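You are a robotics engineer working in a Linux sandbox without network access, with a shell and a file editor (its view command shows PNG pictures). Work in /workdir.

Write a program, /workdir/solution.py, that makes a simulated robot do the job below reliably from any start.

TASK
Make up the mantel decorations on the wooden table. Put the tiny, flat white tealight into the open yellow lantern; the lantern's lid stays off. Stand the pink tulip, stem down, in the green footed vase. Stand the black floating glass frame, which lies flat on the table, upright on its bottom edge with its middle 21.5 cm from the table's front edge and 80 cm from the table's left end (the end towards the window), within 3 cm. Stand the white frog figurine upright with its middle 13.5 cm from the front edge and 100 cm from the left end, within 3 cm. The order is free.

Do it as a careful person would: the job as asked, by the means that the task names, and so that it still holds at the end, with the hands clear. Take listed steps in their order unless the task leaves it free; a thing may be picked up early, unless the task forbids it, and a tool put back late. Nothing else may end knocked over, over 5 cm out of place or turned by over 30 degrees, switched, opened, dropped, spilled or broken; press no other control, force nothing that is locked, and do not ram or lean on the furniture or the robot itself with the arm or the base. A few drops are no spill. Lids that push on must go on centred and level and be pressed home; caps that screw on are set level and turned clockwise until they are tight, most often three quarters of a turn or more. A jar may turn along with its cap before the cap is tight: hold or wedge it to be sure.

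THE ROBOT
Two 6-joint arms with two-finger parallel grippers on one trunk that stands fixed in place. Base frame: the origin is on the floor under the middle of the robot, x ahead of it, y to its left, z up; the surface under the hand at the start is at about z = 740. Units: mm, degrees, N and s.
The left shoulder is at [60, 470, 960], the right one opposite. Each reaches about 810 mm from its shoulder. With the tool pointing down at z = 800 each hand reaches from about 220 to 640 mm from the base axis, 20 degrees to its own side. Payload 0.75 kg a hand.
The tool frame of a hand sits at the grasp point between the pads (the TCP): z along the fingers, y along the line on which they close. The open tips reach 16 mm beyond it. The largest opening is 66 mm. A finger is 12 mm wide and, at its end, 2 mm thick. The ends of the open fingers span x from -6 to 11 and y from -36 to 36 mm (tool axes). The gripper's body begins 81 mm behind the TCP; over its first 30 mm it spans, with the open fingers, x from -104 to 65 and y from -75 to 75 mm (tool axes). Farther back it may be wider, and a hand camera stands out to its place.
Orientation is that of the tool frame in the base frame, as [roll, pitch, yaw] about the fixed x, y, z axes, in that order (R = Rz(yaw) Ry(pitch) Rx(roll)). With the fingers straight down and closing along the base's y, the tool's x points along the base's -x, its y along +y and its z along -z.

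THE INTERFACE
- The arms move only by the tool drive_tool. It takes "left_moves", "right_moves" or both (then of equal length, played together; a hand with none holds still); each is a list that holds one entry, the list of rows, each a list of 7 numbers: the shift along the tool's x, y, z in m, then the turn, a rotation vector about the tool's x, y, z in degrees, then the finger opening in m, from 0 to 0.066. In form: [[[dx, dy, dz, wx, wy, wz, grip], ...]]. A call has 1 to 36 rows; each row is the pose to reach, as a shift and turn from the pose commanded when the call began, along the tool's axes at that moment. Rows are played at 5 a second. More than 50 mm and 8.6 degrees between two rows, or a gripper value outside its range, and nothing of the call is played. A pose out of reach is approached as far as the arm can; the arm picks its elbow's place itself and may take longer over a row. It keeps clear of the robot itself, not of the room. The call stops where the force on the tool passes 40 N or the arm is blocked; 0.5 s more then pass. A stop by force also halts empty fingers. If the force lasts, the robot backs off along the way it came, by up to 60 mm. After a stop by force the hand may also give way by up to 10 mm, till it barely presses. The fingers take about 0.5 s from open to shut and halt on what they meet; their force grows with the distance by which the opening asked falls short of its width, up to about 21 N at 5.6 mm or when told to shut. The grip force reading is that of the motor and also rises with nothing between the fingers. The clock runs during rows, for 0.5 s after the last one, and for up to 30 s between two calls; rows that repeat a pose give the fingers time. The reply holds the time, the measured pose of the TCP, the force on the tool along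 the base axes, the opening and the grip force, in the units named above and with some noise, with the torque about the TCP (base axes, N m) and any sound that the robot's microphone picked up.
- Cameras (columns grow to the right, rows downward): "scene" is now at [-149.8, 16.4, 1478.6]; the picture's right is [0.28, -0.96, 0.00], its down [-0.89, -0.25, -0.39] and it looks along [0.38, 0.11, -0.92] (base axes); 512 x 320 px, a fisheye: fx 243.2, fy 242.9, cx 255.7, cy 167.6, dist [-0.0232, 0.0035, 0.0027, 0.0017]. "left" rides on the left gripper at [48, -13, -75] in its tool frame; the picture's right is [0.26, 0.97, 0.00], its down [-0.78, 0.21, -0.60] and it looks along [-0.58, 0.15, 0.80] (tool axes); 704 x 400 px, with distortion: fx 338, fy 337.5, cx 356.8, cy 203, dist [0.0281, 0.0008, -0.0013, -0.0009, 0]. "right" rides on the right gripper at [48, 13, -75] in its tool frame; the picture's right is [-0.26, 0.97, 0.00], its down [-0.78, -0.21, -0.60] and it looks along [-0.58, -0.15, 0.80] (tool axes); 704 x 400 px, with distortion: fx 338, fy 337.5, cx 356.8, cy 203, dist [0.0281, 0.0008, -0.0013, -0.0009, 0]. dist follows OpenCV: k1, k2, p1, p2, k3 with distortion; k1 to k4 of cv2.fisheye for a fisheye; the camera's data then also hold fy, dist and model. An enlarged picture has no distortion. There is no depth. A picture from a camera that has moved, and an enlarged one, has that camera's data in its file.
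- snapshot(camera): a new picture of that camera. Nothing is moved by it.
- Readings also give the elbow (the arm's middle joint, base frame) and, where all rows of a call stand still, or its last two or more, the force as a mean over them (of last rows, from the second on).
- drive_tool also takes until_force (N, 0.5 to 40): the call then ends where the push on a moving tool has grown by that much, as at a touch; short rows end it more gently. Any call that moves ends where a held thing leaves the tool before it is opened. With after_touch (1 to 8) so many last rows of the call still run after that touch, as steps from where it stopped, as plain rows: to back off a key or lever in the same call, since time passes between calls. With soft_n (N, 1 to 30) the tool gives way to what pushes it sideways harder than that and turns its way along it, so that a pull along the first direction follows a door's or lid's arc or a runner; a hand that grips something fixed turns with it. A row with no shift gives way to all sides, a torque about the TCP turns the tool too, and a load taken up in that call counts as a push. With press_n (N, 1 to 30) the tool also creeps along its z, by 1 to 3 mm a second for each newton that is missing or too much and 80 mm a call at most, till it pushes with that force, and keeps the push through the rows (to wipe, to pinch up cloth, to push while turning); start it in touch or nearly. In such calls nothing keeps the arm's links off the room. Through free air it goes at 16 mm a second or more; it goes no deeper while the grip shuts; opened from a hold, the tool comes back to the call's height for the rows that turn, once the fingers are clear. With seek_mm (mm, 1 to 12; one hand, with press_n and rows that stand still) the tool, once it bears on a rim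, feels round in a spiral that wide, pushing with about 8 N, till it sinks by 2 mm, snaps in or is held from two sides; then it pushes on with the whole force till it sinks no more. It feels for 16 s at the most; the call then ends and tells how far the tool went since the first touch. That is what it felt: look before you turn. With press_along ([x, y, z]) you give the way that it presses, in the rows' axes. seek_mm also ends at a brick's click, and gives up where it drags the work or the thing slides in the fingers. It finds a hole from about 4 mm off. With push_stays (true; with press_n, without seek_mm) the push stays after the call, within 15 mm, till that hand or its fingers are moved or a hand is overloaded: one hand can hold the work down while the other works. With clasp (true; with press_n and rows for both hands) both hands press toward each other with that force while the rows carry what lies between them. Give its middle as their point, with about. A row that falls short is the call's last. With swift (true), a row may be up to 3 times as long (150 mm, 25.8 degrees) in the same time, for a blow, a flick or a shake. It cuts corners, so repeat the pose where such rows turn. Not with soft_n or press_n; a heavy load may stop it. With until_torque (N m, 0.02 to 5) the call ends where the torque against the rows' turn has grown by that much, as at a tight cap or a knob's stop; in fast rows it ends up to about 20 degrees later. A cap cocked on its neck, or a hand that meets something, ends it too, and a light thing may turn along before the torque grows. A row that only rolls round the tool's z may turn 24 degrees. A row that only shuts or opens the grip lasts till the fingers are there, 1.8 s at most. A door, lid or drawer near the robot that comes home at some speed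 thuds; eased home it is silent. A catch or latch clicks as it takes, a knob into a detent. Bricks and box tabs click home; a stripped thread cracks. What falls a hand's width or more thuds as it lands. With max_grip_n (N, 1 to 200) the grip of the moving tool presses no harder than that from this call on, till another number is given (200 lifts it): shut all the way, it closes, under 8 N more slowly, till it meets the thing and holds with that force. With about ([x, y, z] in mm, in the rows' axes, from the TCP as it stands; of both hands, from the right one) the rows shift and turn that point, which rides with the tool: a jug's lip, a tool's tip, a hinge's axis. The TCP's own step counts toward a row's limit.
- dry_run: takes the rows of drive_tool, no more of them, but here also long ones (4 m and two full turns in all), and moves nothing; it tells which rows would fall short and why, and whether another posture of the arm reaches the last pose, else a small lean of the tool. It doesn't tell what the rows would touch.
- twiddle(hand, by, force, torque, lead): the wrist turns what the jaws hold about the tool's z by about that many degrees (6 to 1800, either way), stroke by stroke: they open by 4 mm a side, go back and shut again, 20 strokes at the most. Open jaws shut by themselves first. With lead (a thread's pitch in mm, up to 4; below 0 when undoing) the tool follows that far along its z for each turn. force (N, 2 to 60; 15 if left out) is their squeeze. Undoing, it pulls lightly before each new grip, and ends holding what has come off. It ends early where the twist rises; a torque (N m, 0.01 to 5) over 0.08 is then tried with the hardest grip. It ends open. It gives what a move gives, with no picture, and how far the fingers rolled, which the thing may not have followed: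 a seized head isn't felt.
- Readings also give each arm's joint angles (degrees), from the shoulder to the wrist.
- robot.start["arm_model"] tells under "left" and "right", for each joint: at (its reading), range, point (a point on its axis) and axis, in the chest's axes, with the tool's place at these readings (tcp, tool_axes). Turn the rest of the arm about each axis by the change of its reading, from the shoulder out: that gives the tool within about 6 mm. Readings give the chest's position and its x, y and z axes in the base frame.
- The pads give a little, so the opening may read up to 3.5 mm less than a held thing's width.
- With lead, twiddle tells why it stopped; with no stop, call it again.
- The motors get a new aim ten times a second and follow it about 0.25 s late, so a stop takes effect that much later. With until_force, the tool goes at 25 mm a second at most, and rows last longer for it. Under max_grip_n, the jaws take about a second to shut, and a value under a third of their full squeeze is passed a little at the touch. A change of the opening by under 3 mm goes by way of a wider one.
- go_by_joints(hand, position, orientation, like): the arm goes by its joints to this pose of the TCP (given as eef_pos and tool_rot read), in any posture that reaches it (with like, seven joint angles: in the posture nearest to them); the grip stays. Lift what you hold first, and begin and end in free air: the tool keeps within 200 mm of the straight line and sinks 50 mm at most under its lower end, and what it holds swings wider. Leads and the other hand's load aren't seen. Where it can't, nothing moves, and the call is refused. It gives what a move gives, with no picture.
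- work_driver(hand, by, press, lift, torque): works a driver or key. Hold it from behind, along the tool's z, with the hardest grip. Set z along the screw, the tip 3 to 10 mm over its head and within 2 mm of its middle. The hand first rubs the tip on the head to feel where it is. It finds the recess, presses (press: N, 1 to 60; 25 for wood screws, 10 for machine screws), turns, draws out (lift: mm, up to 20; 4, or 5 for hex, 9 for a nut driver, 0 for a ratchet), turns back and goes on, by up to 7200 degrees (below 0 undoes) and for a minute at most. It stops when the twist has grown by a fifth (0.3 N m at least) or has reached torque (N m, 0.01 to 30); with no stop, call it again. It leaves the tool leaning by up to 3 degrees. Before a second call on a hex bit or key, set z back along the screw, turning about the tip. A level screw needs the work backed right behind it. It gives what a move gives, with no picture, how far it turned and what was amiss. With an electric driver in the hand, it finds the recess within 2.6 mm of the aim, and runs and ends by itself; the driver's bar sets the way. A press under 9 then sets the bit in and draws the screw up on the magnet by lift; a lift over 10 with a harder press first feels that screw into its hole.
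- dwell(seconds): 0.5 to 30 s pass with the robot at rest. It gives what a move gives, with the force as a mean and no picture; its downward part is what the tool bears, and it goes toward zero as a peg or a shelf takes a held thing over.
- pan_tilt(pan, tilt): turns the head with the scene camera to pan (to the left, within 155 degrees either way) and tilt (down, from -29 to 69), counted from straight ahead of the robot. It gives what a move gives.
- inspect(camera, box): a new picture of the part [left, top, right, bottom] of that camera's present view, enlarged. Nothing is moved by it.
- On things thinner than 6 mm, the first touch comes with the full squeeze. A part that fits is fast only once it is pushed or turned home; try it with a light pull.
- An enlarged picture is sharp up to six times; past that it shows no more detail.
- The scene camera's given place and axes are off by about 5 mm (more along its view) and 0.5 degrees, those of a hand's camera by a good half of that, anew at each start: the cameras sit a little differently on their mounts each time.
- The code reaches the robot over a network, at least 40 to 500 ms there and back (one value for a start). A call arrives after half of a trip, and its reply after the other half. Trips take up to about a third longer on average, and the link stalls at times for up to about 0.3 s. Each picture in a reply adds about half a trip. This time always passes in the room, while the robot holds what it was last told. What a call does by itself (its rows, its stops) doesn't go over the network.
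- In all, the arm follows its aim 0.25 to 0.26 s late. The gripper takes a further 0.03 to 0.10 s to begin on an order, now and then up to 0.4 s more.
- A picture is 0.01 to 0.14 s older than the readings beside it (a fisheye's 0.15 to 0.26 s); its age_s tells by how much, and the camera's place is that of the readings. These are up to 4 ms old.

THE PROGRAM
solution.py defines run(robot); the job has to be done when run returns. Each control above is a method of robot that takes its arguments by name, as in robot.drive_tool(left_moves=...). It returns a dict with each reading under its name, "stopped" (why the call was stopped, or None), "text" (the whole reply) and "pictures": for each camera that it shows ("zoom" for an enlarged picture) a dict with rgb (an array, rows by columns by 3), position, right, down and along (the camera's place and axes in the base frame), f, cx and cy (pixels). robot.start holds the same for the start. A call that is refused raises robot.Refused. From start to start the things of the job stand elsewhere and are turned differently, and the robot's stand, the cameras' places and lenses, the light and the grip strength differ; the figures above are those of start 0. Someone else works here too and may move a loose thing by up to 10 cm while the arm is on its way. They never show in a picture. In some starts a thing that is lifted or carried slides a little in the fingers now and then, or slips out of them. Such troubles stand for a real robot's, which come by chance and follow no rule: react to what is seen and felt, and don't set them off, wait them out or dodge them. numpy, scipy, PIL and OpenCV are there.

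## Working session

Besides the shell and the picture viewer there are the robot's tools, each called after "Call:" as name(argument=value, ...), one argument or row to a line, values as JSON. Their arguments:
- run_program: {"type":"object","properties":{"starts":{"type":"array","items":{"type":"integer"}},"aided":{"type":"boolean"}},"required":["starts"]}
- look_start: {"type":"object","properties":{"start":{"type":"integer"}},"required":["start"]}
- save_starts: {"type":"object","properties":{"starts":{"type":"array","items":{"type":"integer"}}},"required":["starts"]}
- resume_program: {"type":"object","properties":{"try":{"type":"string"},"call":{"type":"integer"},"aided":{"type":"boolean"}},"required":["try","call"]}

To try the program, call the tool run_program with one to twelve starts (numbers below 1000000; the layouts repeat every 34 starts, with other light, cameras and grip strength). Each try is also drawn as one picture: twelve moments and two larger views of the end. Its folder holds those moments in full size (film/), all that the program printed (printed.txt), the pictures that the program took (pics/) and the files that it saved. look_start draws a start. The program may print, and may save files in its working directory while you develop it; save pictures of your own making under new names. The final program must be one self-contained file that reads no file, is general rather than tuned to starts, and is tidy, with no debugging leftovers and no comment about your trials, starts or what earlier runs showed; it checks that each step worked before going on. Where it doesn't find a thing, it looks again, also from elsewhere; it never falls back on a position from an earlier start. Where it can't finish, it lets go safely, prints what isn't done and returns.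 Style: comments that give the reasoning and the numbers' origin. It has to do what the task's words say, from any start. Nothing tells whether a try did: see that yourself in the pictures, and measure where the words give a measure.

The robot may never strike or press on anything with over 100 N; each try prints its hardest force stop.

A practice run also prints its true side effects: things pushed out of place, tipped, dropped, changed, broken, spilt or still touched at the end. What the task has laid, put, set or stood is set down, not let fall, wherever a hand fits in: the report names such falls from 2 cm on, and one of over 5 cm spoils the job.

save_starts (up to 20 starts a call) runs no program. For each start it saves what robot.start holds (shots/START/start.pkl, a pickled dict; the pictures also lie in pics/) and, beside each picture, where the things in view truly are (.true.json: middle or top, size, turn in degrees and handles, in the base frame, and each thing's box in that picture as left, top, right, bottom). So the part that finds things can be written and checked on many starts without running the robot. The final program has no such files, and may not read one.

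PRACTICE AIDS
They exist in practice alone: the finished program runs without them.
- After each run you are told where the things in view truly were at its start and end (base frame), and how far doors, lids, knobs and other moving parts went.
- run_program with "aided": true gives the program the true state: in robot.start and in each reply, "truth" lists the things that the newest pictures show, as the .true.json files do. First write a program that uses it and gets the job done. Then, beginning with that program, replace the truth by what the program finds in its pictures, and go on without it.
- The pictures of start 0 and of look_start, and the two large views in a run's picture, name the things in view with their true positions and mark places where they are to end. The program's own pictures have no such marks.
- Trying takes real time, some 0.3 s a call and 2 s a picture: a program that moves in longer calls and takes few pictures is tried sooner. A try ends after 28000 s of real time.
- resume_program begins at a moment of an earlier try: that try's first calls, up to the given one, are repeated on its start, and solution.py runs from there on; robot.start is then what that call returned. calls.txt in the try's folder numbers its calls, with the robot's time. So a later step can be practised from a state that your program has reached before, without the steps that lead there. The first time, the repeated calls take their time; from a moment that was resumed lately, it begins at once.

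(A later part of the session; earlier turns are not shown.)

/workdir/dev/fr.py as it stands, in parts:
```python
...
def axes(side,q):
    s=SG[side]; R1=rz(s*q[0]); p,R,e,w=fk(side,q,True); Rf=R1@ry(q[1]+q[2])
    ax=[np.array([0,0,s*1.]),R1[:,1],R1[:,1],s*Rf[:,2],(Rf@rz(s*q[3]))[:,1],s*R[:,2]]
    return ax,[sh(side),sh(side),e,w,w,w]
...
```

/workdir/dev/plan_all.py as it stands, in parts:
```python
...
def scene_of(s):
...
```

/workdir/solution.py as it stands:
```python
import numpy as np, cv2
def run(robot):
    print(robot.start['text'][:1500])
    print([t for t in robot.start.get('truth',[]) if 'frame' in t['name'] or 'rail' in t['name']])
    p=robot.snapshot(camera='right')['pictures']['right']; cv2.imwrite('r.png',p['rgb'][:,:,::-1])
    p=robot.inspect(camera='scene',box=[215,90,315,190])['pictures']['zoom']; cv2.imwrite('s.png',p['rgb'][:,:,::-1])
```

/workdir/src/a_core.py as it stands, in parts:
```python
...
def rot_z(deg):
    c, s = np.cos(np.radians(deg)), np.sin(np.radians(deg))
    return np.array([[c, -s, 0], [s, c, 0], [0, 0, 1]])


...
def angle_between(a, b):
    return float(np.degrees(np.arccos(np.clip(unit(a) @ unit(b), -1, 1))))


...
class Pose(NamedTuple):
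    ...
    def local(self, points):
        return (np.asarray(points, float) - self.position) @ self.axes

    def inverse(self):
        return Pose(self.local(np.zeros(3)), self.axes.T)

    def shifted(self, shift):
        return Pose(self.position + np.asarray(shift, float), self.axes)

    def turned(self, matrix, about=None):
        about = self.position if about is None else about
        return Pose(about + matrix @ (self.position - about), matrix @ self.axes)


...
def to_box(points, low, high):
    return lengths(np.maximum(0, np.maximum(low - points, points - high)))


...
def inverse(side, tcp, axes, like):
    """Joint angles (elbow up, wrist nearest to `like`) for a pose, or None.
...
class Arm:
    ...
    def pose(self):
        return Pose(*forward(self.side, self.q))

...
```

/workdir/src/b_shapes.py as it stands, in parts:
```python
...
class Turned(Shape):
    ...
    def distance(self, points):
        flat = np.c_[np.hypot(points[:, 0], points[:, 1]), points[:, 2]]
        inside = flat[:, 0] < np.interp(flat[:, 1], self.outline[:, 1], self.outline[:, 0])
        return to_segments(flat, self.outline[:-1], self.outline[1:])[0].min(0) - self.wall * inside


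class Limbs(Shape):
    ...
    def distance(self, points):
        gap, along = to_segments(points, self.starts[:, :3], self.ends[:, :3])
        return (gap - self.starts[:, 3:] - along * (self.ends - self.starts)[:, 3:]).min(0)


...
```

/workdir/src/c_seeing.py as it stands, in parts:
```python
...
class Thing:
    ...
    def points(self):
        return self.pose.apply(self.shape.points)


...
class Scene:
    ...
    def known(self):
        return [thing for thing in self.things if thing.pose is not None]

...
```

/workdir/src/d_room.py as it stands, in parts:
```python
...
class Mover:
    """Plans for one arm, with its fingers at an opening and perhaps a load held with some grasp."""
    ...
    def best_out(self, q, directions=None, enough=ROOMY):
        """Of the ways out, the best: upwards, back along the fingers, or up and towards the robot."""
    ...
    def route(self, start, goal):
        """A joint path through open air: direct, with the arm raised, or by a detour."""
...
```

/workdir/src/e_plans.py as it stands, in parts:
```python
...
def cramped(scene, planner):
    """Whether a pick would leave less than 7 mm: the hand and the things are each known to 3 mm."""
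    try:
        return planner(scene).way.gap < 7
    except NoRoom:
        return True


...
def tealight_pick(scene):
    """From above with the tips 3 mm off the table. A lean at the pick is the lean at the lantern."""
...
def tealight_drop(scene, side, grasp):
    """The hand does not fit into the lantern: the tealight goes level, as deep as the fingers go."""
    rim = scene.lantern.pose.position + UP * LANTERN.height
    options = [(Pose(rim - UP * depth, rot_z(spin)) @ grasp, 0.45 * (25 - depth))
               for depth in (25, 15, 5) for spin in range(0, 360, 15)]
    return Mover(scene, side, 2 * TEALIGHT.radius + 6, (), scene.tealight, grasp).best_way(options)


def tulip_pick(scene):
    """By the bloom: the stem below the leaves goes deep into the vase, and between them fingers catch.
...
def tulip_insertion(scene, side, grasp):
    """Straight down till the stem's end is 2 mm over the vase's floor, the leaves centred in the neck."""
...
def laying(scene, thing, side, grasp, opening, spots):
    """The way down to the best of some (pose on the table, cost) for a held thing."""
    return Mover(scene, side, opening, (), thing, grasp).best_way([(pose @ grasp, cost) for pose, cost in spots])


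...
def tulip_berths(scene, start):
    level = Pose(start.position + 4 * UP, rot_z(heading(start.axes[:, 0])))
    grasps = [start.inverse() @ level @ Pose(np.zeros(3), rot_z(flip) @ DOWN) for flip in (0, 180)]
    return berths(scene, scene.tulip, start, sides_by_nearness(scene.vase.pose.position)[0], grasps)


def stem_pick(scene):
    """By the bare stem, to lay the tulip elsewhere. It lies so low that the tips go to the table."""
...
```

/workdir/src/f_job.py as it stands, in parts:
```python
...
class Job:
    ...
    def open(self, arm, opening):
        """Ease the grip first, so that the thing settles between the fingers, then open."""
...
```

```bash
cd /workdir && cat > dev/mc.py <<'E'
__name__='x'; exec(open('/workdir/dev/plan_all.py').read())
def free(S,th):
    P=S.table.local(th.points())*[1,-1,1]
    return P[:,0].min()>5 and P[:,1].min()>5 and min(to_box(P,*np.array([a,b,(-100,h)],float).T).min() for a,b,h in KEEP_OUT)>0 and all(min(o.shape.distance(o.pose.local(th.points())).min(),th.shape.distance(th.pose.local(o.points())).min())>5 for o in S.known() if o is not th)
def whole(S,out):
    def routes(p,th,w):
        Mover(S,p.side,p.opening).route(PARK,p.way.path[-1])
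        c=Mover(S,p.side,40,(),th,p.grasp); o=c.best_out(p.way.path[0]); c.route(o.path[-1],w.path[-1]); return min(o.gap,w.gap,p.way.gap)
    out.append('teal'); p=tealight_pick(S); w=tealight_drop(S,p.side,p.grasp); out.append('%.0f'%routes(p,S.tealight,w)); S.tealight.pose=S.lantern.pose
    out.append('tulip')
    if cramped(S,tulip_pick):
        with suppress(NoRoom):
            p=stem_pick(S); w=laying(S,S.tulip,p.side,p.grasp,26,tulip_berths(S,S.tulip.pose)); out.append('stem%.0f'%routes(p,S.tulip,w)); S.tulip.pose=w.pose@p.grasp.inverse()
    p=tulip_pick(S); w=tulip_insertion(S,p.side,p.grasp); out.append('%.0f'%routes(p,S.tulip,w)); S.tulip.pose=w.pose@p.grasp.inverse()
    for name,th,pk,cy in (('frame',S.frame,frame_pick,frame_carry),('frog',S.frog,frog_pick,frog_carry)):
        out.append(name); p=pk(S); Mover(S,p.side,p.opening).route(PARK,p.way.path[-1]); c=cy(S,p.side,p.grasp,p.way.path[0],th.pose); th.pose=c.goal; out.append('%.0f/%.0f t%.0f'%(p.way.gap,c.merit,angle_between(p.way.pose.axes[:,2],-UP)))
def case(seed,which=None):
    rng=np.random.default_rng(seed); s=int(rng.integers(34)); S=scene_of(s)
    th=getattr(S,which or ['lantern','vase','tulip','tealight','frame','frog'][seed%6]); p0=th.pose
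    for _ in range(200):
        th.pose=p0.turned(rot_z(rng.uniform(-20,20))).shifted(rot_z(rng.uniform(0,360))@[rng.uniform(40,100),0,0])
        if free(S,th): break
    else: th.pose=p0
    return S,[f'{seed} L{s} {th.name} {(th.pose.position-p0.position)[:2].round()}']
if len(sys.argv)>2:
  for seed in (range(int(sys.argv[1]),int(sys.argv[2])) if sys.argv[1]!='-' else map(int,sys.argv[2:])):
    S,out=case(seed,os.environ.get('WHICH')); t=time.time()
    try: whole(S,out)
    except Trouble as e: out.append('TROUBLE '+str(e)[:30])
    print(*out,'(%.0fs)'%(time.time()-t),flush=True)
E
export OMP_NUM_THREADS=1; (timeout 560 python dev/mc.py 0 60 > /tmp/mc1.txt 2>&1 &) ; timeout 560 python dev/mc.py 60 120 > /tmp/mc2.txt 2>&1; sleep 5; cat /tmp/mc1.txt /tmp/mc2.txt | wc -l;  cat /tmp/mc1.txt /tmp/mc2.txt | cut -c1-140
```

```text
118
0 L28 lantern [40. 10.] teal 18 tulip 6 frame 18/16 t0 frog 18/16 t15 (6s)
1 L16 vase [60. 76.] teal 18 tulip 6 frame 18/11 t0 frog 18/17 t0 (10s)
2 L28 tulip [ 18. -42.] teal 18 tulip stem12 18 frame 18/16 t0 frog 18/16 t15 (10s)
3 L27 tealight [ 24. -71.] teal 4 tulip 6 frame 18/14 t20 frog 18/17 t0 (8s)
4 L24 frame [44. -7.] teal 18 tulip 6 frame 18/16 t10 frog 18/17 t0 (9s)
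5 L22 frog [-57.  -5.] teal 18 tulip 6 frame 18/16 t0 frog 18/17 t0 (11s)
6 L15 lantern [-42.  46.] teal 18 tulip 6 frame 18/15 t10 frog 18/17 t0 (7s)
7 L32 vase [  9. -53.] teal 11 tulip TROUBLE no hand has room to take the t (5s)
8 L24 tulip [-37.  79.] teal 18 tulip 18 frame 18/16 t0 frog 18/17 t0 (10s)
9 L14 tealight [ 79. -46.] teal 8 tulip 6 frame 18/16 t0 frog 18/17 t0 (8s)
10 L26 frame [53. 61.] teal 18 tulip stem0 18 frame 18/11 t10 frog 18/17 t0 (10s)
11 L4 frog [-34. -25.] teal 15 tulip stem0 18 frame 18/14 t20 frog 18/17 t0 (11s)
12 L20 lantern [19. 47.] teal 14 tulip 6 frame 18/16 t0 frog 18/17 t0 (14s)
13 L30 vase [ 21. -52.] teal 15 tulip stem0 18 frame 18/16 t0 frog 18/17 t0 (10s)
14 L5 tulip [ 38. -75.] teal 15 tulip 18 frame 18/16 t10 frog 18/17 t0 (6s)
15 L31 tealight [-95.  26.] teal 15 tulip 6 frame 18/14 t0 frog 18/17 t0 (6s)
16 L18 frame [51. 34.] teal 18 tulip 6 frame 18/16 t10 frog 18/17 t0 (7s)
17 L25 frog [ 21. -37.] teal 18 tulip 6 frame 18/16 t0 frog 18/17 t0 (5s)
18 L30 lantern [-72. -31.] teal 15 tulip 6 frame 18/15 t10 frog 18/17 t0 (6s)
19 L20 vase [-7. 43.] teal 14 tulip 6 frame 18/16 t10 frog 18/17 t0 (7s)
20 L30 tulip [-7. 58.] teal 15 tulip stem12 18 frame 18/16 t0 frog 18/17 t0 (15s)
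21 L10 tealight [-11. -44.] teal 18 tulip stem0 18 frame 18/16 t0 frog 18/17 t0 (9s)
22 L26 frame [67. 42.] teal 18 tulip stem0 18 frame 18/14 t20 frog 18/17 t0 (9s)
23 L1 frog [32. 34.] teal 15 tulip 6 frame 18/16 t0 frog 18/17 t0 (13s)
24 L13 lantern [-63. -32.] teal 18 tulip 6 frame 18/15 t10 frog 18/17 t0 (8s)
25 L17 vase [13. 61.] teal 18 tulip 6 frame 18/16 t0 frog 18/17 t0 (7s)
26 L29 tulip [ 35. -49.] teal 15 tulip stem16 18 frame 18/15 t10 frog 18/17 t0 (11s)
27 L0 tealight [43. 41.] teal 15 tulip 6 frame 18/11 t0 frog 18/17 t0 (9s)
28 L22 frame [ 59. -14.] teal 18 tulip 6 frame 15/16 t10 frog 18/17 t0 (12s)
29 L31 frog [63.  8.] teal 15 tulip 6 frame 18/3 t0 frog 18/17 t0 (8s)
30 L3 lantern [63. 41.] teal 15 tulip stem0 18 frame 18/16 t0 frog 18/17 t0 (9s)
31 L18 vase [-32. -60.] teal TROUBLE no hand has room to take the t (1s)
32 L29 tulip [ 23. -52.] teal 15 tulip stem18 18 frame 18/15 t10 frog 18/17 t0 (10s)
33 L29 tealight [ 46. -30.] teal 10 tulip 6 frame 18/15 t10 frog 18/17 t0 (5s)
34 L2 frame [ 4. 79.] teal 18 tulip stem0 18 frame TROUBLE no hand has room to take the f (8s)
35 L3 frog [67.  0.] teal 15 tulip stem0 18 frame 18/16 t0 frog TROUBLE no hand has room to take the f (9s)
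36 L13 lantern [ 50. -40.] teal 18 tulip 6 frame 18/12 t0 frog 18/17 t0 (7s)
37 L5 vase [-94.  30.] teal 15 tulip 6 frame 18/16 t10 frog 18/17 t0 (8s)
38 L8 tulip [-18.  85.] teal 15 tulip stem-3 18 frame 18/15 t10 frog 18/17 t0 (8s)
39 L33 tealight [38. 44.] teal 12 tulip 6 frame 18/16 t0 frog 18/17 t0 (11s)
40 L19 frame [ 41. -16.] teal 14 tulip 6 frame 18/12 t0 frog 18/17 t0 (10s)
41 L22 frog [ 39. -46.] teal 18 tulip 6 frame 18/16 t0 frog 18/17 t0 (10s)
42 L3 lantern [ 52. -64.] teal 15 tulip 3 frame 18/8 t0 frog 18/17 t0 (23s)
43 L17 vase [13. 84.] teal 18 tulip 6 frame 18/16 t0 frog 18/17 t0 (4s)
44 L22 tulip [  9. -67.] teal 18 tulip stem11 18 frame 18/16 t0 frog 18/17 t0 (7s)
45 L31 tealight [-67.  44.] teal 15 tulip 6 frame 18/14 t0 frog 18/17 t0 (5s)
46 L17 frame [67. 40.] teal 15 tulip 6 frame TROUBLE no hand has room to take the f (6s)
47 L3 frog [-45.  10.] teal 15 tulip stem0 18 frame 18/16 t0 frog 18/17 t0 (7s)
48 L4 lantern [ 49. -57.] teal 18 tulip 6 frame 18/10 t20 frog 18/17 t0 (8s)
49 L1 vase [86.  7.] teal 18 tulip 6 frame 18/16 t0 frog 18/17 t0 (6s)
50 L26 tulip [-26. -35.] teal 18 tulip stem14 18 frame 18/10 t0 frog 18/17 t0 (11s)
51 L13 tealight [-2. 53.] teal 18 tulip 6 frame 18/16 t0 frog 18/17 t0 (8s)
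52 L32 frame [ 63. -13.] teal 18 tulip stem0 18 frame 18/16 t0 frog 18/17 t0 (10s)
53 L25 frog [86. -1.] teal 18 tulip 6 frame 18/16 t0 frog 18/17 t0 (5s)
54 L10 lantern [-77.  22.] teal 18 tulip 3 frame 18/16 t0 frog 18/17 t0 (6s)
55 L32 vase [11. 53.] teal 16 tulip stem0 18 frame 18/16 t0 frog 18/17 t0 (10s)
56 L12 tulip [ 7. 76.] teal 15 tulip 12 frame 18/15 t20 frog 18/17 t0 (14s)
57 L2 tealight [ 33. -51.] teal 18 tulip stem0 18 frame 18/14 t20 frog 18/17 t0 (8s)
58 L17 frame [ 2. 52.] teal 15 tulip 6 frame 18/15 t10 frog 18/17 t0 (7s)
59 L26 frog [-13. -45.] teal 18 tulip stem0 18 frame 18/15 t0 frog 18/17 t0 (6s)
60 L5 lantern [94. 34.] teal 15 tulip stem0 18 frame 18/16 t0 frog 18/17 t0 (11s)
61 L14 vase [100.  -2.] teal 18 tulip stem0 18 frame 18/16 t0 frog 18/17 t0 (10s)
62 L15 tulip [ 35. -48.] teal 18 tulip stem9 18 frame 18/15 t10 frog 18/17 t0 (8s)
63 L15 tealight [23. 66.] teal 18 tulip 6 frame 18/15 t10 frog 18/17 t0 (7s)
64 L17 frame [54. 24.] teal 15 tulip 6 frame 18/15 t10 frog 18/17 t0 (8s)
65 L5 frog [-38.  38.] teal 15 tulip 6 frame 18/12 t10 frog 18/17 t0 (10s)
66 L32 lantern [69. 34.] teal 18 tulip stem0 18 frame 18/16 t0 frog 18/17 t0 (7s)
67 L26 vase [-58.  -5.] teal 18 tulip 6 frame 18/10 t0 frog 18/17 t0 (14s)
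68 L16 tulip [-15.  37.] teal 18 tulip stem15 18 frame 18/11 t0 frog 18/17 t0 (10s)
69 L1 tealight [81.  4.] teal 15 tulip 6 frame 18/16 t0 frog 18/17 t0 (13s)
70 L21 frame [ 12. -53.] teal 18 tulip 3 frame 18/15 t20 frog 18/17 t0 (8s)
71 L32 frog [  5. -78.] teal 18 tulip stem0 18 frame 18/16 t0 frog 18/17 t0 (10s)
72 L32 lantern [ 46. -11.] teal 18 tulip TROUBLE the left arm finds no free rou (11s)
73 L27 vase [89. 18.] teal 15 tulip 6 frame 18/14 t20 frog 18/17 t0 (6s)
74 L6 tulip [-18.  44.] teal 18 tulip stem18 18 frame 18/15 t10 frog 18/17 t0 (7s)
75 L22 tealight [-42. -70.] teal 14 tulip 6 frame 18/16 t0 frog 18/17 t0 (11s)
76 L19 frame [10. 60.] teal 14 tulip 6 frame 18/12 t0 frog 18/17 t0 (8s)
77 L2 frog [ 2. 60.] teal 18 tulip stem0 18 frame 18/14 t20 frog 18/17 t0 (10s)
78 L24 lantern [ 37. -40.] teal 18 tulip 6 frame 18/16 t10 frog 18/17 t0 (10s)
79 L3 vase [ 37. -20.] teal 18 tulip stem0 18 frame 18/16 t0 frog 18/17 t0 (9s)
80 L30 tulip [13. 77.] teal 15 tulip stem9 18 frame 18/16 t0 frog 18/17 t0 (11s)
81 L1 tealight [-8. 42.] teal 5 tulip 6 frame 18/16 t0 frog 18/17 t0 (10s)
82 L24 frame [20. 97.] teal 18 tulip 6 frame 18/16 t10 frog 18/17 t0 (10s)
83 L25 frog [ 56. -47.] teal 18 tulip 6 frame 18/16 t0 frog 18/17 t0 (6s)
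84 L22 lantern [ -0. -93.] teal 18 tulip 6 frame 18/4 t20 frog 18/17 t0 (33s)
85 L24 vase [-67.  16.] teal 15 tulip 6 frame 18/16 t0 frog 18/17 t0 (8s)
86 L32 tulip [-8. 62.] teal 18 tulip 11 frame 18/16 t0 frog 18/17 t0 (16s)
87 L20 tealight [32. 61.] teal 15 tulip 6 frame 18/16 t10 frog 18/17 t0 (9s)
88 L17 frame [36. 35.] teal 15 tulip 6 frame 18/14 t10 frog 18/17 t0 (11s)
89 L29 frog [ -5. -41.] teal 15 tulip 6 frame 18/15 t10 frog 18/17 t0 (8s)
90 L22 lantern [-65.  -8.] teal 18 tulip 6 frame 18/16 t10 frog 18/17 t0 (5s)
91 L24 vase [ 24. -52.] teal 18 tulip 6 frame 18/16 t0 frog 18/17 t0 (8s)
92 L15 tulip [ 26. -33.] teal 18 tulip stem0 18 frame 18/15 t10 frog 18/17 t0 (7s)
93 L32 tealight [-64.  17.] teal 15 tulip stem0 18 frame 18/16 t0 frog 18/17 t0 (11s)
94 L1 frame [ -7. -42.] teal 15 tulip 6 frame 18/15 t0 frog 18/17 t0 (10s)
95 L15 frog [ 9. 62.] teal 18 tulip 6 frame 18/15 t10 frog 18/17 t0 (5s)
96 L28 lantern [-66. -21.] teal 18 tulip 6 frame 18/13 t10 frog 18/16 t15 (6s)
97 L4 vase [ -1. -42.] teal 15 tulip stem8 18 frame 18/14 t20 frog 18/17 t0 (8s)
98 L11 tulip [ -2. -47.] teal 18 tulip stem11 18 frame 18/15 t20 frog 18/17 t0 (7s)
99 L32 tealight [-52. -24.] teal 15 tulip stem0 18 frame 18/16 t0 frog 18/17 t0 (7s)
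100 L26 frame [-10.  41.] teal 18 tulip stem0 18 frame 18/15 t0 frog 18/17 t0 (6s)
101 L10 frog [ 16. -74.] teal 18 tulip stem0 18 frame 18/16 t0 frog 18/17 t0 (7s)
102 L15 lantern [ 26. -52.] teal 15 tulip 6 frame 18/-3 t10 frog 18/15 t0 (22s)
103 L18 vase [46. 35.] teal 18 tulip 6 frame 18/16 t0 frog 18/17 t0 (6s)
104 L23 tulip [13. 68.] teal 18 tulip 8 frame 18/14 t20 frog 18/17 t0 (10s)
105 L9 tealight [58. 40.] teal 8 tulip 6 frame 18/14 t20 frog 18/17 t0 (5s)
106 L18 frame [49. 47.] teal 18 tulip 6 frame 18/16 t0 frog 18/17 t0 (7s)
107 L3 frog [-84.  -1.] teal 15 tulip stem0 18 frame 18/16 t0 frog 18/17 t0 (9s)
108 L0 lantern [61. 31.] teal 15 tulip stem4 18 frame 18/11 t0 frog 18/17 t0 (13s)
109 L18 vase [  0. -60.] teal 12 tulip 6 frame 18/16 t0 frog 18/17 t0 (11s)
110 L20 tulip [-4. 44.] teal 14 tulip 10 frame 18/16 t10 frog 18/17 t0 (7s)
111 L16 tealight [ 44. -56.] teal 18 tulip stem4 18 frame 18/11 t0 frog 18/17 t0 (10s)
112 L6 frame [46. 38.] teal 18 tulip 6 frame TROUBLE no hand has room to take the f (6s)
113 L9 frog [47. 60.] teal 15 tulip 6 frame 18/14 t20 frog 18/17 t0 (8s)
114 L5 lantern [-40. -52.] teal 15 tulip 6 frame 18/11 t20 frog 18/17 t0 (26s)
115 L21 vase [13. 65.] teal 18 tulip 6 frame 18/15 t10 frog 18/17 t0 (3s)
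116 L8 tulip [ 21. -40.] teal 15 tulip stem9 18 frame 18/15 t10 frog 18/17 t0 (8s)
117 L4 tealight [-49. -37.] teal 18 tulip stem0 18 frame 18/14 t20 frog 18/17 t0 (7s)
```

```bash
cd /workdir && cat mk.sh && sh mk.sh dev && wc -l src/*.py solution.py && ls dev runs | head -80
```

```text
cd /workdir; if [ "$1" = dev ]; then cat src/*.py dev/wrap.py > solution.py; else cat src/*.py > solution.py; fi; python -m py_compile solution.py && python -m pyflakes solution.py 2>/dev/null; wc -l solution.py
2168 solution.py
   617 src/a_core.py
   189 src/b_shapes.py
   409 src/c_seeing.py
   148 src/d_room.py
   322 src/e_plans.py
   393 src/f_job.py
  2168 solution.py
  4246 total
dev:
carve.py
col.py
common.py
ed.py
fit.py
fl.py
fr.py
frog_occ.npy
frogfit.py
frogfit2.py
heldfit.py
lib0.py
mc.py
off.py
plan_all.py
plan_frog.py
reg.py
reg2.py
resume.py
t1.py
t2.py
t3.py
t4.py
t5.py
t6.py
wrap.py

runs:
002_start1
004_start0
005_start0
006_start0
006_start1
007_start0
007_start7
008_start0
009_start0
010_start0
011_start0
012_start3
013_start0
013_start3
014_start3
015_start3
016_start102
016_start103
016_start104
016_start105
016_start112
016_start121
016_start128
016_start134
017_start103
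018_start103
019_start103
019_start104
019_start105
019_start128
020_start104
020_start105
020_start106
020_start107
020_start108
020_start109
020_start110
020_start128
021_start104
```

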